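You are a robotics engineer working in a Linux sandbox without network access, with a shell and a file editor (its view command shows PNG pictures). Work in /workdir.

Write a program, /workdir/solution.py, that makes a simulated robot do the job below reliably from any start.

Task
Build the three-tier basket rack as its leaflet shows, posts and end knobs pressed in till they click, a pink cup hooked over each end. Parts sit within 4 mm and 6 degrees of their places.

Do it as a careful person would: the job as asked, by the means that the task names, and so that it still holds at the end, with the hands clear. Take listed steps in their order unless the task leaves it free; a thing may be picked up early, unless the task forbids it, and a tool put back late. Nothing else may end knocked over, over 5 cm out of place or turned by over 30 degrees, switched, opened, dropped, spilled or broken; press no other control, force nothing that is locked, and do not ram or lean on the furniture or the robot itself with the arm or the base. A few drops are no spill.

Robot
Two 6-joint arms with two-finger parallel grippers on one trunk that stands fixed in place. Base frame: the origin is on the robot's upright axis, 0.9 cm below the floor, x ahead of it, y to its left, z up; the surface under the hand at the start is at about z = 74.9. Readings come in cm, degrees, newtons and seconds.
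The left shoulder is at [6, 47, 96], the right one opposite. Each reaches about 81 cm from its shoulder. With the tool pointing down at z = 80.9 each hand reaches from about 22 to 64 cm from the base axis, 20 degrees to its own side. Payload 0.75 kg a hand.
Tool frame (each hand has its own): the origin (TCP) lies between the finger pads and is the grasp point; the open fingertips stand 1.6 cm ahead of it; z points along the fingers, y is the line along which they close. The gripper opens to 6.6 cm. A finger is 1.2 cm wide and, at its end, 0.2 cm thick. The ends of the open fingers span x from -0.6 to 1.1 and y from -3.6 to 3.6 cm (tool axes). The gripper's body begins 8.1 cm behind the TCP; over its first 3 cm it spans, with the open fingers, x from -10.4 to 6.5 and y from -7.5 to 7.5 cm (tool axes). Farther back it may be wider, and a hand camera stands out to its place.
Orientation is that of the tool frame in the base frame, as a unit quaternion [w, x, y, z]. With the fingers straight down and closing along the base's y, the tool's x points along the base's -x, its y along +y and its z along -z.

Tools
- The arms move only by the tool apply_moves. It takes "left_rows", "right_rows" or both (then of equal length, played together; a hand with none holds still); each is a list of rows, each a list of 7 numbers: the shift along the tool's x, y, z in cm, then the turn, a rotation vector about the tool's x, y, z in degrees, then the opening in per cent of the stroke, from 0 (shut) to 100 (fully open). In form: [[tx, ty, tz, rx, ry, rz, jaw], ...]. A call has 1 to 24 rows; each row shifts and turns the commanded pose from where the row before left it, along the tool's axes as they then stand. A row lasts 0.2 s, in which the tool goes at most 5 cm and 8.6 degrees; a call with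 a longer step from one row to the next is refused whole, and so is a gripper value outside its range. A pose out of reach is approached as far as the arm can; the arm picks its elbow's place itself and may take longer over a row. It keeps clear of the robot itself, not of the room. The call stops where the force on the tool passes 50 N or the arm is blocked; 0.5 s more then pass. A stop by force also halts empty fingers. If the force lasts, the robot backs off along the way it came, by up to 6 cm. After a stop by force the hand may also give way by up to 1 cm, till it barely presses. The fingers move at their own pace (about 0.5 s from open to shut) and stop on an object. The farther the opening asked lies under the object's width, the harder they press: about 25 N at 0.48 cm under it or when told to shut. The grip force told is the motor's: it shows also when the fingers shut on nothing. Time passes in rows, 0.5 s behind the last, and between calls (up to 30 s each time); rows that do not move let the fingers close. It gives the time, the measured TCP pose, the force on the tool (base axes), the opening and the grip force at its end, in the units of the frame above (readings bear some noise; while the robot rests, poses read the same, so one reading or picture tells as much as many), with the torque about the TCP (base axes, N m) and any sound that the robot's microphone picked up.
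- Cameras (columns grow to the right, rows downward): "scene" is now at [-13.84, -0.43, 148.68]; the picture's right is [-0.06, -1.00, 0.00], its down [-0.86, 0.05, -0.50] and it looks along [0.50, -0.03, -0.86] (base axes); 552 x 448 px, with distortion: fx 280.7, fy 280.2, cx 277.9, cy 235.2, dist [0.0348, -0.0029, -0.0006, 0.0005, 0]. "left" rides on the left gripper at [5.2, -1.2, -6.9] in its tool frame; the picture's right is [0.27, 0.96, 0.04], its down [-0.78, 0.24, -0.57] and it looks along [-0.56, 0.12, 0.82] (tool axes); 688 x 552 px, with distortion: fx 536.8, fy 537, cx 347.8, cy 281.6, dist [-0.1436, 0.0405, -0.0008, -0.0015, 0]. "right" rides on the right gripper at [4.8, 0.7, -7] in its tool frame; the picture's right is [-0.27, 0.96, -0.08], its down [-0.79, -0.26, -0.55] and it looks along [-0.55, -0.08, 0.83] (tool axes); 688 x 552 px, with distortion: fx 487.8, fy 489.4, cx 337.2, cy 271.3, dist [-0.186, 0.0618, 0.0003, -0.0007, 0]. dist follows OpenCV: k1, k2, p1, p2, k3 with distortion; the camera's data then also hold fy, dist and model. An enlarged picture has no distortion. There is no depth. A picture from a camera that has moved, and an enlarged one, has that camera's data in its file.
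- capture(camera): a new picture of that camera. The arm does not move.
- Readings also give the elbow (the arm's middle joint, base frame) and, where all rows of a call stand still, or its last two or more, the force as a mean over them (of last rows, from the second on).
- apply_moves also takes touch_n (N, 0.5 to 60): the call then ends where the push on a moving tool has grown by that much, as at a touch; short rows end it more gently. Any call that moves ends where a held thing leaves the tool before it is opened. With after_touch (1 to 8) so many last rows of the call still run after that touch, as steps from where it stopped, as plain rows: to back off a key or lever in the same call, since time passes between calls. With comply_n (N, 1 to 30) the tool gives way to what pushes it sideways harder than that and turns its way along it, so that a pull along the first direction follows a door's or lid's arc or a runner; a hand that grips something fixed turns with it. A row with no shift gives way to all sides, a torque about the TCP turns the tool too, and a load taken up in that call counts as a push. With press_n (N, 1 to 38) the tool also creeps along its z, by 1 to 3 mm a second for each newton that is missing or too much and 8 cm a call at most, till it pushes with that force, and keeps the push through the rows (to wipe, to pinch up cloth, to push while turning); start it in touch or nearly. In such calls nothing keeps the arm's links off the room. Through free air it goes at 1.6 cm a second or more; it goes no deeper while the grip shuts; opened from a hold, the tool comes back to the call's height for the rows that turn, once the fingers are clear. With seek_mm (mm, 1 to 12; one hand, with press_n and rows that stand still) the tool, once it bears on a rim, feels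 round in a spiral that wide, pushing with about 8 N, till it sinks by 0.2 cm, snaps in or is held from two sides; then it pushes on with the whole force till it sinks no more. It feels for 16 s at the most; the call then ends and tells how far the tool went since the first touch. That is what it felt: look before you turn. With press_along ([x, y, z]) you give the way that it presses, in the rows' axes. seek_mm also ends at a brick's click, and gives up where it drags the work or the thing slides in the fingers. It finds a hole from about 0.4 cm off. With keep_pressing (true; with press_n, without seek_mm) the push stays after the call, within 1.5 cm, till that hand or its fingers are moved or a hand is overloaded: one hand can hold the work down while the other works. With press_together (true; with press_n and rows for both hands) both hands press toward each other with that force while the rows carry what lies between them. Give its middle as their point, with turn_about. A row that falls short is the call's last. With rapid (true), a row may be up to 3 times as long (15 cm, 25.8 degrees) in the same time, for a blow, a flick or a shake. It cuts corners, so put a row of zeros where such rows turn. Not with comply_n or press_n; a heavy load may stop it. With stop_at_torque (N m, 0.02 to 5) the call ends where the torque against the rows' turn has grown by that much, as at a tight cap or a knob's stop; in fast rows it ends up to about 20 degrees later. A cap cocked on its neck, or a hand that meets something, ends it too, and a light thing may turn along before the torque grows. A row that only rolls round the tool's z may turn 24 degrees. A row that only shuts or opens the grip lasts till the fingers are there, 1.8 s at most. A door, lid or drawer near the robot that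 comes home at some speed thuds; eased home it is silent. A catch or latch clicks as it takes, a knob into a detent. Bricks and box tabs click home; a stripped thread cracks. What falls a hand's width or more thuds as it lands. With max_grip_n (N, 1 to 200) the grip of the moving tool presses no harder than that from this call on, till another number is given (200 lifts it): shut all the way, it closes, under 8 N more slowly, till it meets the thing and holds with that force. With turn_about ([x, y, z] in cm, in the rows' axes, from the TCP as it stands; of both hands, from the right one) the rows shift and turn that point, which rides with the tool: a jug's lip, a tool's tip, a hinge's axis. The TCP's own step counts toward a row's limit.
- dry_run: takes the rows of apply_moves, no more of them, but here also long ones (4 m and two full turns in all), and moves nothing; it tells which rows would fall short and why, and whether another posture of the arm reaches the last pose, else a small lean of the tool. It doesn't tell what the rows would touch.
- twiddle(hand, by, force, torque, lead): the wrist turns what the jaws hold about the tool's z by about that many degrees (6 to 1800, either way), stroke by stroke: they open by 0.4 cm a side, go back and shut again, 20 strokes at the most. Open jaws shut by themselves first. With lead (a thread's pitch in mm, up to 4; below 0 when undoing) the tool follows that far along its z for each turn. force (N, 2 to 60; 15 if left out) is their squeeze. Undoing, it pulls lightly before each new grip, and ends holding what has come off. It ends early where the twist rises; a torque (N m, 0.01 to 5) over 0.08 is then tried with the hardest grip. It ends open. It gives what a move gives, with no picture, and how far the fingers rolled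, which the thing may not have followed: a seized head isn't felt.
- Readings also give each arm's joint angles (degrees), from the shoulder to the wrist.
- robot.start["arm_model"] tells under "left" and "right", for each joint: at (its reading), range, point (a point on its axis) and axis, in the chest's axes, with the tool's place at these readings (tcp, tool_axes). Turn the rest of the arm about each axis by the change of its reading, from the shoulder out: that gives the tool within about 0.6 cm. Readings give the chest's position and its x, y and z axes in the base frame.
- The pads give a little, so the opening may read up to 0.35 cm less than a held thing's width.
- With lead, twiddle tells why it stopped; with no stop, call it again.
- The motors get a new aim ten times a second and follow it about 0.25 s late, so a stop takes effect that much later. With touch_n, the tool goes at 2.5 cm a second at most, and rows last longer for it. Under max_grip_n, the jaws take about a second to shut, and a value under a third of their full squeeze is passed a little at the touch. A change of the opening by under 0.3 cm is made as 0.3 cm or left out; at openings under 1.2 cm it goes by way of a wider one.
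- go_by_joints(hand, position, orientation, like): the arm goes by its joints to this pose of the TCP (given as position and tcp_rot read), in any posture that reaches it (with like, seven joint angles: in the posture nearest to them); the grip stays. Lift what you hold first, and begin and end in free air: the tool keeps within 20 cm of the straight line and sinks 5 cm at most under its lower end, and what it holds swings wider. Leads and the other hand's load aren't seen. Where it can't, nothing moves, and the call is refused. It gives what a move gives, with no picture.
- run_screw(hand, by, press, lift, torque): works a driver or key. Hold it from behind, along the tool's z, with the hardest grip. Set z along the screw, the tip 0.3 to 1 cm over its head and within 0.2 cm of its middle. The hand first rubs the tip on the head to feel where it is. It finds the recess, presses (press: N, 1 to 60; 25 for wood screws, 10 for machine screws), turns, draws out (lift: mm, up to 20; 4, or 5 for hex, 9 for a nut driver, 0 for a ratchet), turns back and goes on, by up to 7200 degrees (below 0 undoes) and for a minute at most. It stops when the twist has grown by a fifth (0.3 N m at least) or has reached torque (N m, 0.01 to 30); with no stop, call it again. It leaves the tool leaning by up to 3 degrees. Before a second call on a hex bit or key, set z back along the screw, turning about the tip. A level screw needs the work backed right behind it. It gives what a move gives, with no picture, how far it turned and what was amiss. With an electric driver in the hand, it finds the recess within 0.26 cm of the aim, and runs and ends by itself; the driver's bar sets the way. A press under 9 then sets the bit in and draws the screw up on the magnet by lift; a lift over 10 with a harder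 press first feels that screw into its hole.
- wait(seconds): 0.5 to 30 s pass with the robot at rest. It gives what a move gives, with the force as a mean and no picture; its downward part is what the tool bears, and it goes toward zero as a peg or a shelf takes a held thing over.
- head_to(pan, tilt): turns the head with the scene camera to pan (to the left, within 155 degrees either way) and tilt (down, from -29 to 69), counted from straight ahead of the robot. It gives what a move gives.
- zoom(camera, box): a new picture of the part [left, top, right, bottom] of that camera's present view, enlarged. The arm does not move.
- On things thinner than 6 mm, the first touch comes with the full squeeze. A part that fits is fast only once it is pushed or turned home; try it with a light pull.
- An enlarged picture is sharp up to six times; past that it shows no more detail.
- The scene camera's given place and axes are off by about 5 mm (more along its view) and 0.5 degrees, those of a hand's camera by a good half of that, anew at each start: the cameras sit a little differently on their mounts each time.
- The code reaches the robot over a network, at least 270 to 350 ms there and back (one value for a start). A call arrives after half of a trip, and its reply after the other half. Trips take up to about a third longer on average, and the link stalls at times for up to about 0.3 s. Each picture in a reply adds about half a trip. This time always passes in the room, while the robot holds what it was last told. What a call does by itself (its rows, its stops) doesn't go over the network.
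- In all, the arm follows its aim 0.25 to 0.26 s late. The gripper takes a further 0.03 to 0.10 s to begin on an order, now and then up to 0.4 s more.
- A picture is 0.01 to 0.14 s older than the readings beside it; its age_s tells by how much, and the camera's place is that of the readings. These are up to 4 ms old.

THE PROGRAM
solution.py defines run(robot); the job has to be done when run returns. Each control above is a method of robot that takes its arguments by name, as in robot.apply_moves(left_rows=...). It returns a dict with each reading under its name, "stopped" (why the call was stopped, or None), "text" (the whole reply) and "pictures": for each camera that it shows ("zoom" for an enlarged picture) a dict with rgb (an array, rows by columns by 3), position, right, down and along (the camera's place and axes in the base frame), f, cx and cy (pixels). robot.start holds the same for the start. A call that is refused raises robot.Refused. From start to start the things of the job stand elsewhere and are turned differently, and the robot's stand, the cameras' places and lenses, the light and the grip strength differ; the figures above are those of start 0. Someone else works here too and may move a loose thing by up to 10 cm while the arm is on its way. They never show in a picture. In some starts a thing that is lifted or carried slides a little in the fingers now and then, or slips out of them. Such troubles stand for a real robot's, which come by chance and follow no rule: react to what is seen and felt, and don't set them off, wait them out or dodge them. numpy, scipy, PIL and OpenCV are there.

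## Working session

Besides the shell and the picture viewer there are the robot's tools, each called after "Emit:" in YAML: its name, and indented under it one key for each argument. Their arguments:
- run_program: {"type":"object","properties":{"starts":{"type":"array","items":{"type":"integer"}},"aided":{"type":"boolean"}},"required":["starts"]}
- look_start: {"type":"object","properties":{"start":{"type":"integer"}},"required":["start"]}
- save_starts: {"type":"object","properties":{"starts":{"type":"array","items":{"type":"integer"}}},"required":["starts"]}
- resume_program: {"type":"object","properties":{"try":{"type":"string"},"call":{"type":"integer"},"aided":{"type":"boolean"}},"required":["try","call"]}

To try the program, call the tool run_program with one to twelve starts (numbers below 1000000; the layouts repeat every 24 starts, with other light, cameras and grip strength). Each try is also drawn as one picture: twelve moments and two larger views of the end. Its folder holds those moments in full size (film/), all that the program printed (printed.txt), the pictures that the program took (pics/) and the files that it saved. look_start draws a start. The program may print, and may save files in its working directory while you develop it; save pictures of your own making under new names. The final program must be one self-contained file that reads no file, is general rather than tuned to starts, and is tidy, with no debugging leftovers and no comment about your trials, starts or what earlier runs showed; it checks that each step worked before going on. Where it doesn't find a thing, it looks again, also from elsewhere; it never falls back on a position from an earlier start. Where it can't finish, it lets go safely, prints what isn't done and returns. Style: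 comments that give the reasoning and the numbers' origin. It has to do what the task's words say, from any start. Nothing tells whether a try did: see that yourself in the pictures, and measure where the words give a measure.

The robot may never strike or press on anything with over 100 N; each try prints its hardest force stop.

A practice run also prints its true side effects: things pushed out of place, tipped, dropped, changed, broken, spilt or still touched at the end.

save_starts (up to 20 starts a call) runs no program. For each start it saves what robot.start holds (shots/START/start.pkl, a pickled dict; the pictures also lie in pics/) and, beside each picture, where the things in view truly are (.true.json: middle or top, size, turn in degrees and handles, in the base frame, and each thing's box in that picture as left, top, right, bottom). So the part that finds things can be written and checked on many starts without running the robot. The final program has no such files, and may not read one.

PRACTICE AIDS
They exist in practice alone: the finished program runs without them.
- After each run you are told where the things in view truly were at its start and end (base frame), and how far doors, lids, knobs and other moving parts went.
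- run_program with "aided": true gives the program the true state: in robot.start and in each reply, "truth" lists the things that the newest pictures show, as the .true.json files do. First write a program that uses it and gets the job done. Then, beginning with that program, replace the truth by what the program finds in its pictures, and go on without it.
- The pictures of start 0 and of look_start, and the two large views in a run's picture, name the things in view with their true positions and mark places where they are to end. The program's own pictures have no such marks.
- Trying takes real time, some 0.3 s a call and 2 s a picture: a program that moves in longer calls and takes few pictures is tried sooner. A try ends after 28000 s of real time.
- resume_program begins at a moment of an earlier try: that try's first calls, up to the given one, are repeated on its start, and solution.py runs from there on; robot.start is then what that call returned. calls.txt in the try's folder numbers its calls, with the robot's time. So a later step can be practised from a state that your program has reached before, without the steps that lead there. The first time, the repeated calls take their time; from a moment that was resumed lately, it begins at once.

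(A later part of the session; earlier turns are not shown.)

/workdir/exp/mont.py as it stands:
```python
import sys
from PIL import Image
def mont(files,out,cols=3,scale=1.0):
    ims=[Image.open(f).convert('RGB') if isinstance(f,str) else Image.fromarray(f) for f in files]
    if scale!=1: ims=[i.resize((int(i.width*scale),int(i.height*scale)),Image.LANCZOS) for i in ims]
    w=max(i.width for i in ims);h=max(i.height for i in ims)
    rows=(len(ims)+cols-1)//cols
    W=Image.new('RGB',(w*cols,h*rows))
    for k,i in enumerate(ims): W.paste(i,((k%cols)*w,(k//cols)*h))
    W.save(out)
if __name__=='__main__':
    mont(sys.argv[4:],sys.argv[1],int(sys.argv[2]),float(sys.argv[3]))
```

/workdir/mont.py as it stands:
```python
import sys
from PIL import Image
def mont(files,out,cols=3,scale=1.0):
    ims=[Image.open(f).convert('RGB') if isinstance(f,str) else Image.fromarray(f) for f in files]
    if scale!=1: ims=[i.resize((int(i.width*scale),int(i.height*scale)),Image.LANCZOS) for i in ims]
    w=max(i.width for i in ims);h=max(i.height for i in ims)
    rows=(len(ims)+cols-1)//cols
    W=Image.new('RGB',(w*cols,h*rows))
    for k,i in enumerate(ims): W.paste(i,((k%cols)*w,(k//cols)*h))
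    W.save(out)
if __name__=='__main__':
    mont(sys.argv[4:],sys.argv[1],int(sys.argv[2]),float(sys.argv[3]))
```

```bash
cd /workdir && cat src/50_bench.py
```

```text
# ----------------------------------------------------------------------------
# The bench: what stands on it, and how the arms get about without touching it.
# ----------------------------------------------------------------------------

KIT = {"purple": 1, "green": 1, "blue": 1, "cup": 2, "divider": 4, "long post": 4, "short post": 4, "knob": 4}
MIDDLE = np.array([45, 0, SURFACE])  # of the place of work
MAT = 1.0  # the thickness of the mat that the kit is laid out on
# The robot's own platform and the middle of its front edge, as its cameras show them.
BRINK = np.array([17.5, 0, 83.5])
PLATFORM = Convex(BRINK + corners((-38, 0), (-70, 70), (-20, 0)))


class Bench:
    def __init__(self, link):
        self.link = link
        self.arms = [Arm(link, side) for side in ("left", "right")]
        self.things, self.fences, self.holders = [], [], []
        self.scale, self.table = 1.0, SURFACE - MAT
        self.deck = Thing(Shape("platform", 1.0, [corners((-38, 0), (-70, 70), (-4, 0))], []), pose(BRINK))
        self.head = self.mat = self.mat_edge = self.table_edge = None
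        self.size_flaw, self.calibration = Flaws([0.04]), []
        self.last_seen = dict.fromkeys(KIT, MIDDLE)
        self.misgivings = []  # poses of the tools at which something went wrong
        self.suspects = []  # places where something may have been taken for a part
        self.surveys = []  # the scene camera's first picture of the whole place, and its latest
        self.dice = np.random.default_rng(0)

    @property
    def brink(self):
        return self.deck.T[:3, 3]

    def loose(self, *kinds):
        return [t for t in self.things if t.parent is None and not t.fitted and t.shape.kind in (kinds or KIT)]

    def ground(self, x, y):
        """The height at which a thing would rest: on the table, the mat or a basket's floor."""
        on_mat = self.mat is None or self.mat.distance(np.array([x, y, self.table + MAT / 2])) < 0
        floors = [t.world[2, 3] - Basket.DEPTH * self.scale for t in self.things if isinstance(t.shape, Basket)
                  and (abs(put(inv(t.world), [x, y, t.world[2, 3]]))[:2] < t.shape.sockets[0, :2]).all()]
        return max(floors + [self.table + MAT * on_mat])

    def beside_mat(self, point):
        """How far the point lies beyond an end of the mat."""
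        y, ends = put(inv(self.mat_edge), point)[1], put(inv(self.mat_edge), self.mat.points)[:, 1]
        return max(ends.min() - y, y - ends.max())

    def within_work(self, point):
        """Parts lie on the mat, close beside it or on the bare strip before it; the rest belongs to other work."""
        x = put(inv(self.mat_edge), point)[0]
        return x < 40 and self.beside_mat(point) < (20 if x < -4 else 11)

    def foreign(self, point):
        """What has stood beside the mat all along is not of the kit, however like a knob a domed nut may look."""
        if len(self.surveys) < 2 or self.beside_mat(point) < 2:
            return False
        spots = point + corners(*[np.linspace(-1.6, 1.6, 33)] * 2, [0])
        then, now = (picture.colours(picture.pixels(spots)).mean(1) for picture in self.surveys)
        return np.corrcoef(then, now)[0, 1] > 0.7

    def credible(self, thing):
        """Behind the fences, white paper and labels can pass for posts and knobs."""
        point = thing.middle
        fenced = thing.shape.tint is None and any(fence.distance(point + 12 * Z) < 0 for fence in self.fences)
        suspect = any(norm(point - spot) < 3 for spot in self.suspects)
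        return self.within_work(point) and not (fenced or suspect or self.foreign(point))

    def clashes(self, thing):
        """A socket's rim in bright light can pass for a knob, but no part lies inside another."""
        return any(piece.distance(thing.middle) < 0.1 for other in self.things for piece in other.pieces)

    # --- getting to know the robot and the place

    def prepare(self):
        for arm in self.arms:
            self.find_camera(arm)
        for pan, tilt in ((0, 52), (3, 49), (-3, 55)):
            try:
                return self.measure(Head(self.link, pan, tilt))
            except Setback as setback:
                print(f"Setback: {setback}")
                self.park()
        raise Setback("the place of work cannot be made out")

    def measure(self, head):
        self.head, self.things, self.calibration = head, [], []
        self.scale, self.table, self.mat = 1.0, SURFACE - MAT, None
        for arm in self.arms:
            arm.flaws = Flaws(FLAW_SPREAD)
        sights = self.find_baskets()
        # Till the small parts are known, the arms stay above the tallest of them.
        self.holders = [Convex(corners((20, 75), (-55, 45), (self.table, self.table + 10)))]
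        self.fence_in()
        self.calibrate(sights, 7)
        self.table = self.things[0].T[2, 3] - self.things[0].shape.height - MAT
        picture = head.survey()
        self.surveys = [picture]
        # The calibrated world lies up to 1 cm off the robot's own, so the platform is measured like the rest.
        self.deck.expect(pose(self.find_verge(picture, BRINK, 56)[0, 3] * X + BRINK[2] * Z))
        self.find_mat(picture)
        self.find_table_edge()
        self.take_stock(picture)
        self.fence_in()
        self.look_closer()

    def find_camera(self, arm):
        """Parks the arm, and on the way finds how its camera really sits, from the fingers' outlines."""
        arm.resync()
        for roll in (0, 50, -50):
            pictures = [arm.picture()]
            for aims in np.array_split(arm.sweep([arm.aim, arm.home @ spun(roll)]), 3):
                arm.play(aims, STROKE)
                pictures.append(arm.picture())
            # The camera's error also changes how far apart the fingers seem, so each is sought by itself.
            left, right = ([Sight(picture, Thing(Fingers(arm.width, [side]), arm.tool.T)) for picture in pictures]
                           for side in (-1, 1))
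            arm.camera.T = arm.camera.prior
            locate(left + right, 1.0, tries=20)
            print('mount', arm.side, round(support(left), 2), round(support(right), 2))  # DEV
            if min(support(left), support(right)) > 0.65:
                return arm.camera.expect(arm.camera.T)
        raise Setback(f"the {arm.side} hand's camera does not make out the fingers")

    def find_baskets(self):
        """Gives a sight of each basket, and finds from the first one's size that of the kit, roughly."""
        picture, sights = self.head.overview(), []
        for kind in Basket.COLOURS:
            for factor in (1.0, 0.95, 1.05):
                shape = Basket(kind, self.scale * factor)
                basket, _ = next(self.head.search(picture, shape, lambda: self.things, CELLS, self.ground), (None, 0))
                if basket:
                    break
            else:
                raise Setback(f"the {kind} basket is nowhere to be seen")
            eye = self.head.view.T[:3, 3]
            # The first basket stands well within the mat, so it tells the cameras what is level.
            lean = 2.0 if self.things else 0.03
            basket.expect(pose(basket.T[:3, 3]) @ spun(heading(basket.T[:3, 0])), [4, 4, 4, lean, lean, 3])
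            sights.append(Sight(self.head.zoom([basket]), basket))
            locate(sights[-1:], 2.0)
            if not self.things:
                factor = (eye[2] - SURFACE) / (eye[2] - basket.T[2, 3] + basket.shape.height)
                self.scale = basket.shape.scale * factor
                basket.shape, basket.T[:3, 3] = Basket(kind, self.scale), eye + factor * (basket.T[:3, 3] - eye)
                refine(sights)
                basket.prior[:3, 3] = basket.T[:3, 3]
            print(kind, basket.T[:3, 3], round(sights[-1].support, 2), self.scale)  # DEV
            self.things.append(basket)
        return sights

    def calibrate(self, overhead, views):
        """Fits the errors of the scene camera and the arms to its sights of baskets and to their views of them."""
        head, baskets = self.head.view, [sight.thing for sight in overhead]
        # The task gives the scene camera's error as about 5 mm, more along its view, and 0.5 degrees.
        head.expect(head.T, [0.5, 0.5, 0.8, 0.5, 0.5, 0.5])
        for sight in overhead:
            self.keep_for_calibration([sight])
        self.fit_errors(50.0)
        for arm in self.arms:
            poses = self.viewpoints(arm, [basket.T[:3, 3] for basket in baskets], (20, 36), 60)
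            lacking = views
            for _ in range(min(2 * views, len(poses))):
                # Next comes the pose that the arm is least sure of.
                effects = [arm.flaw_effects(T) / PLAY[:, None] for T in poses]
                self.travel(arm, poses.pop(np.argmax([np.trace(H @ arm.flaws.cov @ H.T) for H in effects])), STROKE)
                picture, effects = arm.picture(), arm.flaw_effects(arm.reading())
                arm.tool.expect(arm.tool.T, effects @ arm.flaws.cov @ effects.T + np.diag(PLAY ** 2))
                sights = [s for s in (Sight(picture, basket, [arm.tool]) for basket in baskets) if s.draw() > 60]
                locate(sights, 2.5)
                print(arm.side, 'cal', gap(arm.tool.prior, arm.tool.T), [round(s.support, 2) for s in sights], round(self.scale, 4))  # DEV
                sights = [sight for sight in sights if sight.support > 0.7]
                if sum(sight.count for sight in sights) > 150:
                    self.keep_for_calibration(sights, arm)
                    self.fit_errors(1.5)
                    lacking -= 1
                arm.refresh()
                if not lacking:
                    break
            if lacking > views / 3:
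                raise Setback(f"the {arm.side} hand's camera does not make out the baskets")
        head.expect(head.T)
        print('calibrated', round(self.scale, 4), [round(float(np.median(abs(s.misses()[0]))), 1) for s in self.calibration])  # DEV
        # The baskets will move; the kept pictures go on showing copies that stay.
        for basket in baskets:
            twin = copy.copy(basket)
            for sight in self.calibration:
                sight.thing = twin if sight.thing is basket else sight.thing
            basket.expect(basket.T)
        self.park()

    def keep_for_calibration(self, sights, arm=None):
        """Hangs a picture on the errors that are sought.

        Pictures cannot tell a larger kit from nearer cameras, but the arms' known
        steps can: so the kit's size enters as a stretch of all the cameras' places.
        """
        picture = sights[0].picture
        W = picture.world
        stretch = np.r_[(W[:3, 3] - MIDDLE) @ W[:3, :3], 0, 0, 0][:, None]
        if arm is None:
            picture.parent = Flawed(pose(), self.size_flaw, stretch, self.head.view)
        else:
            tool = Frame(pose(), PLAY, Flawed(arm.reading(), arm.flaws, arm.flaw_effects(arm.reading())))
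            picture.parent = Flawed(arm.camera.T, self.size_flaw, stretch, tool)
            tool.T = inv(tool.parent.T) @ W @ inv(picture.parent.T)
        self.calibration += sights

    def fit_errors(self, tolerance):
        adjust(self.calibration, tolerance, rounds=2)
        factor = 1 / (1 + self.size_flaw.values[0])
        self.scale *= factor
        self.size_flaw.values[:] = 0
        for sight in self.calibration:
            sight.points = sight.points * factor
        for thing in dict.fromkeys([sight.thing for sight in self.calibration] + self.things):
            thing.shape = shape_of(thing.shape.kind, self.scale)
            thing.T[:3, 3] = MIDDLE + factor * (thing.T[:3, 3] - MIDDLE)
        for each in self.arms:
            each.refresh()

    def find_verge(self, picture, near, length):
        """The straight edge where the table meets something dark: the mat beyond it, or what lies before it."""
        facing = 0 if near[0] > 28 else 180
        verge = Thing(Verge(length), pose(near) @ spun(facing), [8, 0.01, 0.01, 0.01, 0.01, 8])
        sights = self.sights([picture], [verge])
        for sight in sights:
            sight.slide(8, [verge.T @ spun(yaw) for yaw in np.arange(-9, 9.1, 0.4)])
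        adjust(sights, 200.0)
        refine(sights)
        print('verge', verge.T[:3, 3], heading(verge.T[:3, 0]), [(round(s.support, 2), s.count) for s in sights])  # DEV
        if support(sights) < 0.5:
            raise Setback("the edges of the bare table are not to be seen")
        return verge.T @ spun(facing)

    def find_mat(self, picture):
        self.mat_edge = self.find_verge(picture, [39, 0, self.table], 56)
        # Its ends lie where the step from bright to dark gives out.
        ys = np.arange(-60, 60, 0.25)
        before, behind = (picture.colours(picture.pixels(put(self.mat_edge, corners([x], ys, [0])))).mean(1)
                          for x in (-0.7, 0.4))
        dark = ys[ndimage.median_filter(behind < 0.65 * before, 9) & (before > 0.6 * self.head.grey.mean())]
        run = max(np.split(dark, np.flatnonzero(np.diff(dark) > 9) + 1), key=len)
        print('mat ends', run[0], run[-1])  # DEV
        self.mat = Convex(put(self.mat_edge, corners((0, 36), (run[0], run[-1]), (-1, MAT))))

    def find_table_edge(self):
        """The platform hides the table's front edge from the scene camera, so the hands look for it."""
        # The table reaches at least as far as the scene camera sees it over the platform.
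        view = self.head.view
        edges = [pose(view.at_height(view.pixels(self.brink), self.table)[0])]
        for arm in self.arms:
            self.travel(arm, pose([25, 12 * arm.sign, 98], turn(-90 * arm.sign * Z) @ DOWN), STROKE)
            picture = arm.picture()
            uv = picture.pixels(corners(range(23, 33), range(-20, 21), [self.table]))
            arm.grey = np.median(picture.colours(uv[picture.shows(uv) & (uv[:, 1] < 0.3 * picture.size[1])]), axis=0)
            if len(edges) < 2:
                with contextlib.suppress(Setback):
                    edges.append(self.find_verge(picture, [self.brink[0] + 1.5, 0, self.table], 36))
        self.table_edge = edges[-1]

    def fence_in(self):
        """Fences keep the arms off all that is not of the kit: the leaflet, and whatever stands around."""
        z = self.table
        outlines = [put(t.world, t.shape.points) for t in self.things if t.shape.tint is not None or t.sunk]
        leftmost = max(outlines[:3], key=lambda points: points[:, 1].mean())
        low, high = np.vstack(outlines).min(0), np.vstack(outlines).max(0)
        back, middle = leftmost[:, 0].max() + 0.5, leftmost[:, 1].mean()
        self.fences = [Convex(corners(*ranges)) for ranges in (
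            ((0, 130), (-90, 90), (z - 30, z)), ((back, 130), (middle - 30, 90), (z, z + 30)),
            ((high[0] + 4, 130), (-90, 90), (z, z + 26)), ((44, 130), (high[1] + 13, 99), (z, z + 26)),
            ((25, 130), (-99, min(low[1] - 9, -49)), (z, z + 26)), ((0, 130), (-99, min(low[1] - 14, -60)), (z, 150)))]
< truncated lines 271-286 >
...10]

    def look_from(self, arm, T):
        self.travel(arm, T, STROKE)
        picture = arm.picture()
        self.screens(picture)
        return picture.detached()

    def viewpoints(self, arm, targets, distances, count):
        """Poses, drawn at random and well clear of things, from which the hand's camera sees a target."""
        view = unit([0.5, 0, 1.2] - arm.camera.T[:3, 3])
        poses = []
        for _ in range(60 * count):
            tip, lean, spin = self.dice.uniform([0, 0, -180], [360, 45, 180])
            R = turn(toward(tip) * lean) @ turn(Z * spin) @ DOWN
            target = targets[self.dice.integers(len(targets))]
            T = pose(target - R @ (arm.camera.T[:3, 3] + view * self.dice.uniform(*distances)), R)
            if (R @ view)[2] < -0.55 and arm.strain(T) < 0.6 and self.clearance(arm, T, STROKE, far=4) >= 4:
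                poses.append(T)
                if len(poses) == count:
                    break
        return poses

    def take_stock(self, picture, kinds=tuple(KIT)):
        """Checks the loose things against a picture, and searches it for those that are missing."""
        known = functools.partial(self.screens, picture)
        for thing in self.loose(*kinds):
            whole, T = Sight(picture, thing).draw(border=-1000), thing.T
            for sight in self.sights([picture], [thing]):
                if len(sight.points) > 0.6 * whole:
                    loosen(thing, 0.5)
                    refine([sight])
                    stain = self.head.stain(picture, thing.shape.kind, shaded=True)
                    if self.head.merit(sight, stain) < 0.72 * fair_merit(thing):
                        self.lose(thing)
                    thing.expect(thing.T if norm(gap(T, thing.T)[:3]) > 0.3 else T)
        # What is plain to see is taken first, so that it is known when a hand goes to look at the rest.
        doubtful, cells = {}, [cell for cell in CELLS if self.within_work([*cell, self.table])]
        for kind in filter(self.missing, kinds):
            offers = self.head.search(picture, shape_of(kind, self.scale), known, cells, self.ground, self.credible)
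            offers = (offer for offer in offers if self.credible(offer[0]))
            for thing, worth in offers:
                sure = 0.65 if kind not in Pegged.LENGTHS else 0.88 if picture.parent is self.head.view else 1.0
                # One corner does not tell which of its walls is the long one.
                cut_off = not picture.shows(picture.pixels(put(thing.T, thing.shape.points))).all()
                if worth < sure or cut_off or not thing.sunk and (thing.shape.tint is None or thing.T[2, 2] < 0.9):
                    doubtful[kind] = itertools.chain([(thing, worth)], offers)
                    break
                self.admit(thing)
                if not self.missing(kind):
                    break
        if picture.parent is self.head.view:
            self.map_holders(picture)
        for kind, offers in doubtful.items():
            for thing, _ in itertools.islice(offers, self.missing(kind) + 2):
                if self.study(thing, picture) and not self.clashes(thing):
                    self.admit(thing)
                if not self.missing(kind):
                    break

    def missing(self, kind):
        return KIT[kind] - sum(thing.shape.kind == kind for thing in self.things)

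    def admit(self, thing):
        # A divider looks much the same either way up.
        thing.expect(thing.T @ pose(R=turn(180 * X * (isinstance(thing.shape, Divider) and thing.T[2, 2] < 0))))
        self.things.append(thing)
        self.last_seen[thing.shape.kind] = thing.middle

    def lose(self, thing):
        print('   lost', thing.shape.kind, thing.middle)  # DEV
        self.things = [other for other in self.things if other is not thing]
        self.last_seen[thing.shape.kind] = thing.middle

    def study(self, thing, first):
        """Looks at a doubtful thing from two more sides; tells whether it is there, and finds how it lies."""
        middle, shape, eyes = thing.middle, thing.shape, [first.world[:3, 3]]
        # Parts that are still missing may stand anywhere, as tall as a long post.
        options = [(arm, T) for arm in self.arms for T in self.viewpoints(arm, [middle], (20, 28), 20)
                   if T[2, 3] > self.table + 16]
        pieces = [piece for other in self.things if other is not thing for piece in other.pieces]
        pictures = [first]

        def afloat():
            return put(thing.T, shape.points)[:, 2].min() - self.ground(*thing.middle[:2])

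        def novelty(option):
            eye = (option[1] @ option[0].camera.T)[:3, 3]
            points = put(thing.T, shape.cloud[::5])
            seen = 1 - hidden(pieces, eye, points + unit(eye - points), 0.3).mean()
            return seen ** 2 * min(angle(eye - middle, other - middle) for other in eyes)

        for _ in range(2 if options else 0):
            arm, T = max(options, key=novelty)
            options = [option for option in options if option[0] is arm]
            picture = self.look_from(arm, T)
            # Far from where they were calibrated, the cameras disagree by a millimetre or two.
            picture.expect(picture.T, [0.1, 0.1, 0.1, 0.01, 0.01, 0.01])
            pictures.append(picture)
            eyes.append(picture.T[:3, 3])
        sights = [Sight(picture, thing, self.screens(picture)) for picture in pictures]
        # One outline tells neither which end is which, nor whether the thing lies on another.
        turns = [thing.T[:3, :3]] + [thing.T[:3, :3] @ turn(180 * X)] * (isinstance(shape, Pegged) and not thing.sunk)
        if shape.kind == "knob" and not thing.sunk:
            turns += [np.eye(3)] + [T[:3, :3] for T in stances(shape)[1][1][::2]]
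        best = (-1.0, thing.T)
        for nearer in (0, 1.8, -1.2, 3.6):
            for R in turns:
                thing.expect(pose(middle + nearer * unit(eyes[0] - middle) - R @ shape.middle, R))
                loosen(thing, 0.7)
                locate(sights, 1.5, tries=2)
                # From above a knob looks the same either way up, but the wrong way it would float.
                best = max(best, (support(sights) - 0.15 * min(abs(afloat()), 0.6), thing.T), key=lambda fit: fit[0])
            if best[0] > 0.72:
                break
        thing.expect(best[1])
        refine(sights)
        print('studied', thing.middle, round(angle(thing.T[:3, 2], Z)), round(heading(thing.T[:3, 2])), round(support(sights), 2), nearer, [round(s.support, 2) for s in sights])  # DEV
        return support(sights) > 0.68 and len(pictures) > 1 and not mistaken(thing, sights)

    def look_around(self):
        """Takes stock with the scene camera, and searches with the hands' cameras for what that does not show."""
        self.park()
        self.surveys[1:] = [self.head.survey()]
        self.take_stock(self.surveys[1])
        self.look_closer()
        self.suspects = []

    def look_closer(self):
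        spots = list(corners((29, 45, 60), (-36, -18, 0, 16, 32), [self.table + MAT]))
        spots += [np.array([*self.last_seen[kind][:2], self.table + MAT]) for kind in filter(self.missing, KIT)]
        while spots and any(map(self.missing, KIT)):
            kinds = list(filter(self.missing, KIT))
            spot = spots.pop(np.argmin(norm(spots - self.last_seen[kinds[0]], axis=1)))
            arm = self.arms[int(spot[1] < 0)]
            poses = self.viewpoints(arm, [spot], (30, 44), 25)
            if poses:
                steepest = max(poses, key=lambda T: unit((T @ arm.camera.T)[:3, 3] - spot)[2])
                self.take_stock(self.look_from(arm, steepest), kinds)

    def map_holders(self, picture):
        """A holder stands where wood is seen both at the height of its top and, unless hidden, at its foot."""
        wood = self.head.stain(picture, "wood")
        xs, ys = np.arange(30, 66, 0.2), np.arange(-50, 42, 0.2)
        top, foot = (corners(xs, ys, [self.table + MAT + z]) for z in (1.6 * self.scale, 0.3))
        covered = ndimage.binary_dilation(wood | silhouette(picture, self.things), iterations=2)
        seen = [ndimage.map_coordinates(mask, picture.pixels(points).T[::-1], order=0).reshape(len(xs), -1)
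                for mask, points in ((wood, top), (covered, foot))]
        mask = ndimage.binary_closing(ndimage.binary_opening(seen[0] & seen[1]), np.ones((3, 3)), iterations=5)
        self.holders = [Patch(top.reshape(len(xs), -1, 3), mask)] if mask.any() else []

    # --- getting about

    def room(self, balls, ignore=(), far=3.0, more=()):
        """The least distance of balls (x, y, z, radius) from all things and some more, up to far."""
        groups = [(balls, self.fences + self.holders)]
        for thing in [*self.things, *more]:
            if thing not in ignore:
                near = balls[norm(balls[:, :3] - thing.middle, axis=1) - balls[:, 3] < thing.shape.radius + far]
                groups += [(near, thing.bulk)] if len(near) else []
        for near, pieces in groups:
            for piece in pieces:
                nearer = near[norm(near[:, :3] - piece.centre, axis=1) - near[:, 3] < piece.radius + far]
                if len(nearer):
                    far = min(far, (piece.distance(nearer[:, :3]) - nearer[:, 3]).min())
                    if far < -1:
                        return far
        return far

    def clearance(self, arm, T, width, ignore=(), far=3.0, loaded=False, heights=(0,)):
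        """The room around the arm at tool pose T or so high over it, with what it holds if loaded."""
        balls = np.vstack(arm.balls(T, width) + np.multiply.outer(heights, [[*way_out(T), 0]]))
        if loaded and arm.held:
            balls = np.vstack([balls, np.pad(put(T @ arm.held.T, arm.held.shape.cloud), ((0, 0), (0, 1)))])
        limbs = [limb for other in self.arms if other is not arm and other.held for limb in other.limbs()]
        return self.room(balls, [arm.held, *ignore], far, limbs)

    def route(self, arm, goal, width):
        """Aims that lead to the goal 4 cm clear of things, but for where the way begins and ends."""
        room_at = functools.partial(self.clearance, arm, width=width, far=4, loaded=True)
        ends = [(T, room_at(T)) for T in (arm.tool.T, goal)]
        least = min(0.1, ends[0][1] - 0.4)

        def climb(reading, level, back):
            """Readings up to a level, drawn toward the robot by back or as far as that needs, with a halt there."""
            out, rise = [], level - reading[2, 3]
            for height in np.linspace(0, rise, int(rise / 3.9) + 2)[1:]:
                q = np.clip(arm.joints(pose([-min(height, back), 0, height]) @ reading), JOINT_LOW, JOINT_HIGH)
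                fold = max(0, 46 - q[2])
                out.append(arm.links(q + [0, -fold / 2, fold, 0, -fold / 2, 0])[0])
            return out + out[-1:]

        def needed(T):
            return min([3.9] + [room - np.clip(room / 2, 0.2, 0.7) + 0.4 * max(0, norm((T - end)[:2, 3]) - 2)
                                for end, room in ends])

        last, best = arm.reading_for(goal), (-2.5, None, None)
        levels = [max(arm.aim[2, 3], last[2, 3]) + more for more in (0, 4, 8, 12, 17, 23, 30)]
        for back, level in [(0, 0), *itertools.product((0, 3), levels)]:
            stops = climb(arm.aim, level, back) + climb(last, level, 0)[::-1] if level else []
            aims, rooms, spare = arm.sweep([arm.aim, *stops, last]), [ends[0][1]], 0.0
            for T in arm.trail(aims):
                rooms.append(room_at(T))
                spare = min(spare, rooms[-1] - needed(T)) if rooms[-1] > least else -np.inf
                if spare <= best[0]:
                    break
            else:
                best = (spare, aims, rooms)
            if spare >= 0:
                break
        spare, aims, rooms = best
        if spare < -0.6: print('   tight route', round(spare, 2), [round(r, 2) for _, r in ends])  # DEV
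        if aims is None:
            raise Setback(f"there is no clear way for the {arm.side} arm")
        # Within 2 cm of things the arm goes at a third of its pace.
        return [aim for k, (a, b) in enumerate(zip([arm.aim] + aims, aims))
                for aim in (between(a, b, 1.4) if min(rooms[k:k + 2]) < 2 else [b])]

    def travel(self, arm, goal, opening=None):
        """One arm works at a time; the other waits at home, unless it holds something out."""
        if goal is not arm.home:
            self.park(but=arm)
        arm.resync()
        arm.play(self.route(arm, goal, max(arm.width, opening or 0)), opening)

    def park(self, but=None):
        for arm in self.arms:
            if not (arm is but or arm.at_home or arm.held):
                self.travel(arm, arm.home)

    def best_pose(self, arm, poses, width, ignore=(), bound=np.inf, lift=5.0, taking=None):
        """The cheapest of the tool's poses, by the arm's ease and the room around it, and its cost."""
        costs = []
        for T in poses:
            cost = arm.strain(T) if T[2, 3] - 9 * T[2, 2] > self.table + 4 else np.inf
            if cost < bound:
                q = arm.joints(T)
                cost = max(cost, arm.strain(raised(T, lift))) + (q[3] / 160) ** 2 + (q[5] / 400) ** 2
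                cost += sum(0.5 for bad in self.misgivings if abs((T - bad)[:3] * [1, 1, 1, 0.12]).max() < 0.4)
            costs.append(cost)
        best = (bound, None)
        for k in np.argsort(costs):
            if costs[k] >= best[0]:
                break
            room = self.clearance(arm, poses[k], width, ignore, far=1.0)
            if taking and room > 0.05:
                # On their way in the fingertips may pass close over a holder, but must not catch on it.
                over = self.clearance(arm, poses[k], taking.shape.girth, [taking], far=0.5)
                if taking.sunk and isinstance(taking.shape, Pegged):
                    over = min(over, put(poses[k], arm.finger_cloud)[:, 2].min() - taking.T[2, 3])
                way_in = self.clearance(arm, poses[k], width, [taking], 1.0, heights=np.arange(0.75, 6.1, 0.75))
                room = min(room, 2 * over, way_in)
            if room < 0.05:
                continue
            # The robot keeps its hand 6 mm off the platform, going by its uncorrected readings.
            balls = arm.balls(raised(arm.reading_for(poses[k]), -1), width)
            room = min(room, (PLATFORM.distance(balls[:, :3]) - balls[:, 3]).min() - 0.6)
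            cost = costs[k] + (1 - room) ** 4
            if room > 0.05 and cost < best[0]:
                # Beyond the fingers the hand's shape is known less well, and it sways more.
                body = self.room(arm.balls(poses[k], width)[len(arm.finger_cloud):], [arm.held, *ignore], 2.5)
                cost += (1 - body / 2.5) ** 2
                best = min(best, (cost, poses[k]), key=lambda pair: pair[0])
        return best
```

```bash
cd /workdir && cat exp/core.py exp/devlog.py mk; cat exp/t30.py
```

```text
import glob,pickle,json,sys,time
exec(compile(''.join(open(f).read() for f in sorted(glob.glob('/workdir/src/*.py'))),'SRC','exec'))
from mont import mont
np.set_printoptions(precision=2,suppress=True,linewidth=170,legacy="1.25")
def R_of(q): return Rotation.from_quat([q[1],q[2],q[3],q[0]]).as_matrix()
def overlay(sights,crop=False,k=1):
    pic=sights[0].picture; im=np.clip(pic.rgb*1.3,0,255).astype(np.uint8); o=np.zeros(2)
    if crop:
        uv=np.vstack([s.uv for s in sights]); c=(uv.min(0)+uv.max(0))/2; w=np.ptp(uv,axis=0).max()/2+15; k=crop/(2*w); o=c-w
        im=cv2.warpAffine(im,np.c_[k*np.eye(2),-k*o],(crop,crop),flags=cv2.INTER_CUBIC)
    for s in sights:
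        if not len(s.points): continue
        m=s.misses()[0]; uv=pic.pixels(put(s.thing.world,s.points))
        for p,r,w in zip((uv-o)*k,m,s.weight): cv2.circle(im,tuple(np.round(p*16).astype(int)),16,(0,255,0) if abs(r)<1.3 and w>0 else (255,0,0),-1,cv2.LINE_AA,4)
    return im
def fit_params(make,g,sights,reaches,sig=.3,fixed=()):
    """joint fit of shape params and frames. make(g,sight)->shape"""
    keys=[k for k in g if k not in fixed]; g0=dict(g); g=dict(g)
    for reach in reaches:
        frames=[]
        for s in sights:
            s.thing.shape=make(g,s); s.snap(reach)
            frames+=[f for f in dict.fromkeys(s.thing.chain()+s.picture.chain()) if f.info is not None and f not in frames]
        n=len(keys); slots={f:slice(n+6*i,n+6*i+6) for i,f in enumerate(frames)}
        A=np.zeros((n+6*len(frames),)*2);b=np.zeros(len(A)); A[:n,:n]=np.eye(n)/sig**2; b[:n]=[(g0[k]-g[k])/sig**2 for k in keys]
        for f,sl in slots.items(): A[sl,sl]=f.info; b[sl]=f.info@gap(f.T,f.prior)
        data=[]
        for s in sights:
            if not len(s.points): continue
            miss,world,slope=s.misses(); J=np.zeros((len(miss),len(b))); W=s.thing.world; eye=put(inv(W),s.picture.world[:3,3])
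            P0,T0,N0=s.thing.shape.edges(eye); i0=norm(s.points[:,None]-P0,axis=2).argmin(1)
            for i,k in enumerate(keys):
                P,T,N=make({**g,k:g[k]+.02},s).edges(eye); j=(norm(s.points[:,None]-P,axis=2)+norm(N0[i0][:,None]-N,axis=2)).argmin(1)
                d=P[j]-s.points; d-=T[j]*(d*T[j]).sum(1)[:,None]
                J[:,i]=np.clip(((d@W[:3,:3].T)*slope).sum(1)/.02,-1.5*norm(slope,axis=1),1.5*norm(slope,axis=1))
            for sign,chain in((1,s.thing.chain()),(-1,s.picture.chain())):
                for f in chain:
                    if f in slots:
                        W=f.world; J[:,slots[f]]+=sign*np.c_[slope@W[:3,:3],np.radians(np.cross(world-W[:3,3],slope))@W[:3,:3]]
            data.append((J,miss,s.weight))
        J,miss,w0=[np.concatenate(x) for x in zip(*data)]; st=np.zeros(len(b))
        for _ in range(3):
            w=w0/(1+((miss+J@st)/(.6*reach))**2)**2; st=np.linalg.solve(A+J.T@(J*w[:,None]),b-J.T@(miss*w))
        for i,k in enumerate(keys): g[k]+=st[i]
        for f,sl in slots.items(): f.T=f.T@nudge(st[sl])
    for s in sights: s.thing.shape=make(g,s)
    print({k:round(float(v),3) for k,v in g.items()},'med',np.median(abs(miss+J@st)).round(2))
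    return g
def load(run):
    out=[];f=open(run+'/rec.pkl','rb')
    while True:
        try: out.append(pickle.load(f))
        except Exception: return out
def data(r):
    p=dict(list(r['pictures'].values())[0] if 'pictures' in r else r); p['rgb']=cv2.imdecode(p['rgb'],1); return p
def full(r):
    r=dict(r)
    if r.get('pictures'): r['pictures']={k:data(p) for k,p in r['pictures'].items()}
    return r
def last(k=1): return sorted(glob.glob('/workdir/runs/*'))[-k]
import io
class _U(pickle.Unpickler):
    def persistent_load(s,p): return globals().get(p[1]) if p[0]=='g' else None
def rundir(r): return sorted(glob.glob('/workdir/runs/%s*'%r),key=lambda p:-len(p))[-1]
def ck(run,n=None):
    """the last checkpoint at or before call n"""
    f=open(rundir(run)+'/ck.pkl','rb'); best=None
    while True:
        try: k,b=pickle.load(f)
        except EOFError: break
        if n is None or k<=n: best=(k,b)
    print('checkpoint',best[0]); return renew(_U(io.BytesIO(best[1])).load())
def replies(run,ns):
    f=open(rundir(run)+'/rec.pkl','rb'); out={}
    for n in range(max(ns)+1):
        x=pickle.load(f)
        if n in ns: out[n]=full(x[2])
    return [out[n] for n in ns]
def at(b,run,ns):
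    """pictures of calls ns, with the builder's arms set to the last readings before the last of them"""
    f=open(rundir(run)+'/rec.pkl','rb'); out=[]; B=b.bench
    for n in range(max(ns)+1):
        x=pickle.load(f)[2]
        if 'left_position' in x: b.link.state=x
        if n in ns and x.get('pictures'):
            k,p=list(full(x)['pictures'].items())[0]
            a={'left':B.arms[0],'right':B.arms[1]}.get(k)
            out.append(Picture(p,a.camera,a.grey) if a else Picture(p,B.head.view,B.head.grey))
    for a in B.arms: a.refresh()
    return out

def renew(b):
    B=b.bench
    for t in B.things: t.shape=shape_of(t.shape.kind,B.scale)
    for a in B.arms: a.body.shape.pieces=tuple(a.body.shape.pieces); a.refresh(); a.__dict__.setdefault('forearm',Shape('forearm',1.0,[lathe([(3.5,0),(3.5,FOREARM)])],[]))
    B.__dict__.setdefault('suspects',[]); B.__dict__.setdefault('deck',Thing(Shape('platform',1.0,[corners((-38,0),(-70,70),(-4,0))],[]),pose(BRINK))); b.__dict__.setdefault('laid_out',[]); return b
def aims(b,run,n0,n1):
    """advance the arms' aims by the rows of calls n0+1..n1"""
    f=open(rundir(run)+'/rec.pkl','rb')
    for n in range(n1+1):
        name,kw,x=pickle.load(f)
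        for a in b.bench.arms:
            if n>n0:
                for r in kw.get(a.side+'_rows',[]): a.aim=a.aim@nudge(np.array(r[:6]))

def first_state(run):
    """builder at the first checkpoint, and its first survey picture (arms parked)"""
    k,_=pickle.load(open(rundir(run)+'/ck.pkl','rb'))
    with contextlib.redirect_stdout(io.StringIO()): b=ck(run,k)
    f=open(rundir(run)+'/rec.pkl','rb'); tiles=[]
    while len(tiles)<6:
        name,kw,x=pickle.load(f)
        if 'left_position' in x: b.link.state=x
        tiles=tiles+[x] if name=='zoom' and kw['box'][2]-kw['box'][0]==138 else []
    for a in b.bench.arms: a.refresh(); a.aim=a.home
    b.bench.head.hues=dict(HUES)
    return b,b.bench.head.join([full(x)['pictures']['zoom'] for x in tiles])

def walk(run,ns):
    """yields (n, builder at the last checkpoint before n with the readings of n, pictures n-1 and n)"""
    f=open(rundir(run)+'/ck.pkl','rb'); cks=[]
    while True:
        try: cks.append(pickle.load(f))
        except EOFError: break
    f=open(rundir(run)+'/rec.pkl','rb'); prev=None
    for n in range(max(ns,default=-1)+1):
        x=pickle.load(f)[2]
        if 'left_position' in x: state=x
        if n in ns:
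            b=renew(_U(io.BytesIO([c for k,c in cks if k<=n][-1])).load()); B=b.bench; b.link.state=state
            for a in B.arms: a.refresh()
            out=[]
            for y in (prev,x):
                if not y.get('pictures'): continue
                k,p=list(full(y)['pictures'].items())[0]
                a={'left':B.arms[0],'right':B.arms[1]}.get(k)
                out.append(Picture(p,a.camera,a.grey) if a else Picture(p,B.head.view,B.head.grey))
            yield n,b,out
        prev=x
def quiet(f,*a,**k):
    with contextlib.redirect_stdout(io.StringIO()): return f(*a,**k)


# ---- dev only: record all calls, checkpoints
import pickle as _pk, traceback as _tb, time as _tm, io as _io, os as _os
class _Rec:
    def __init__(s,robot):
        s._r=robot; s.start=robot.start; s.Refused=robot.Refused; s.f=open('rec.pkl','wb'); s.n=0; s.dump('start',{},robot.start)
    def dump(s,name,kw,r):
        d=dict(r)
        if d.get('pictures'):
            d['pictures']={k:{**p,'rgb':cv2.imencode('.png',p['rgb'],[cv2.IMWRITE_PNG_COMPRESSION,1])[1]} for k,p in d['pictures'].items()}
        _pk.dump((name,kw,d),s.f); s.f.flush()
    def __getattr__(s,name):
        def f(**kw):
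            s.n+=1
            try: r=getattr(s._r,name)(**kw)
            except s.Refused as e:
                s.dump(name,kw,{'refused':str(e)}); print('   REFUSED',name,str(e)[:200]); raise
            if r.get('heard') and r['heard']!='snap': print('   HEARD',r['heard'])
            s.dump(name,kw,r); return r
        return f
class _P(_pk.Pickler):
    def persistent_id(s,o):
        if isinstance(o,type) and globals().get(o.__name__) is o: return ('g',o.__name__)
        if o is REC: return ('g','REC')
        if o is PLATFORM: return ('g','PLATFORM')
        if isinstance(o,np.ndarray) and o.size>1e5 and o.dtype!=np.float64: return ('none',)
class _U(_pk.Unpickler):
    def persistent_load(s,p): return globals()[p[1]] if p[0]=='g' else None
def _ck(b):
    with open('ck.pkl','ab') as f:
        buf=_io.BytesIO(); _P(buf).dump(b); _pk.dump((REC.n,buf.getvalue()),f)
def _hook(name):
    old=getattr(Builder,name)
    def new(self,*a,**k):
        _ck(self); return old(self,*a,**k)
    setattr(Builder,name,new)
def _resumed(b):
    if not b.baskets: b.persist(b.set_base); b.persist(b.make_room)
    b.assemble()
_run=run; _print=print
def print(*a,**k): _print('%4d'%REC.n,*a,**k,flush=True)
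def run(robot):
    global REC
    np.set_printoptions(precision=2,suppress=True,linewidth=200,legacy='1.25')
    REC=_Rec(robot); t0=_tm.time()
    import sys
    out=sys.stdout; sys.stdout=open('log.txt','w')
    for name in ('fit','make_room','set_base','recover'): _hook(name)
    try:
        if '_STATE' in globals():
            import base64,zlib
            b=_U(_io.BytesIO(zlib.decompress(base64.b64decode(_STATE)))).load()
            B=b.bench
            for t in B.things: t.shape=shape_of(t.shape.kind,B.scale)
            for a in B.arms: a.body.shape.pieces=tuple(a.body.shape.pieces); a.refresh(); a.__dict__.setdefault("forearm",Shape("forearm",1.0,[lathe([(3.5,0),(3.5,FOREARM)])],[]))
            B.__dict__.setdefault('suspects',[]); B.__dict__.setdefault('deck',Thing(Shape('platform',1.0,[corners((-38,0),(-70,70),(-4,0))],[]),pose(BRINK))); b.__dict__.setdefault('laid_out',[])
            try: globals().get('resumed',_resumed)(b); print('resumed run done')
            except Setback as e: print('Given up',e)
        else: _run(REC)
    except Exception: _tb.print_exc(file=sys.stdout); _print('CRASH',file=out)
    finally:
        try: REC.zoom(camera='scene',box=[196,160,356,300])
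        except Exception: pass
        print('real',round(_tm.time()-t0),'cpu',round(_tm.process_time()))
        sys.stdout.close(); sys.stdout=out; _print(open('log.txt').read()[-120:])
#!/bin/bash
cat /workdir/src/*.py "$@" /workdir/exp/devlog.py > /workdir/solution.py && python3 -c "import solution"
import sys; sys.path[:0]=['/workdir','/workdir/exp']
from core import *
from multiprocessing import Pool
def one(run):
    b,P=first_state(run); B=b.bench; old=list(B.things); t0=time.time()
    o=io.StringIO()
    with contextlib.redirect_stdout(o):
        B.deck.expect(pose(B.find_verge(P,BRINK,56)[0,3]*X+BRINK[2]*Z))
        B.things=B.things[:3]; B.fence_in()
        B.study=lambda t,p: any(norm(t.middle-u.middle)<1.5 and u.shape.kind==t.shape.kind for u in old) or print('FALSE',t.shape.kind,t.middle) 
        B.take_stock(P); site=b.choose_site()
    L=o.getvalue().splitlines()
    return f"{run} {time.time()-t0:.0f}s missing {[k for k in KIT if B.missing(k)]} {[l for l in L if 'FALSE' in l]} {L[0][-14:]} {L[-1][:70]}"
runs=[r.split('/')[-2] for r in sorted(glob.glob('/workdir/runs/016_*/ck.pkl')+glob.glob('/workdir/runs/020_*/ck.pkl'))]
with Pool(2) as p: print('\n'.join(p.map(one,runs)))
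```

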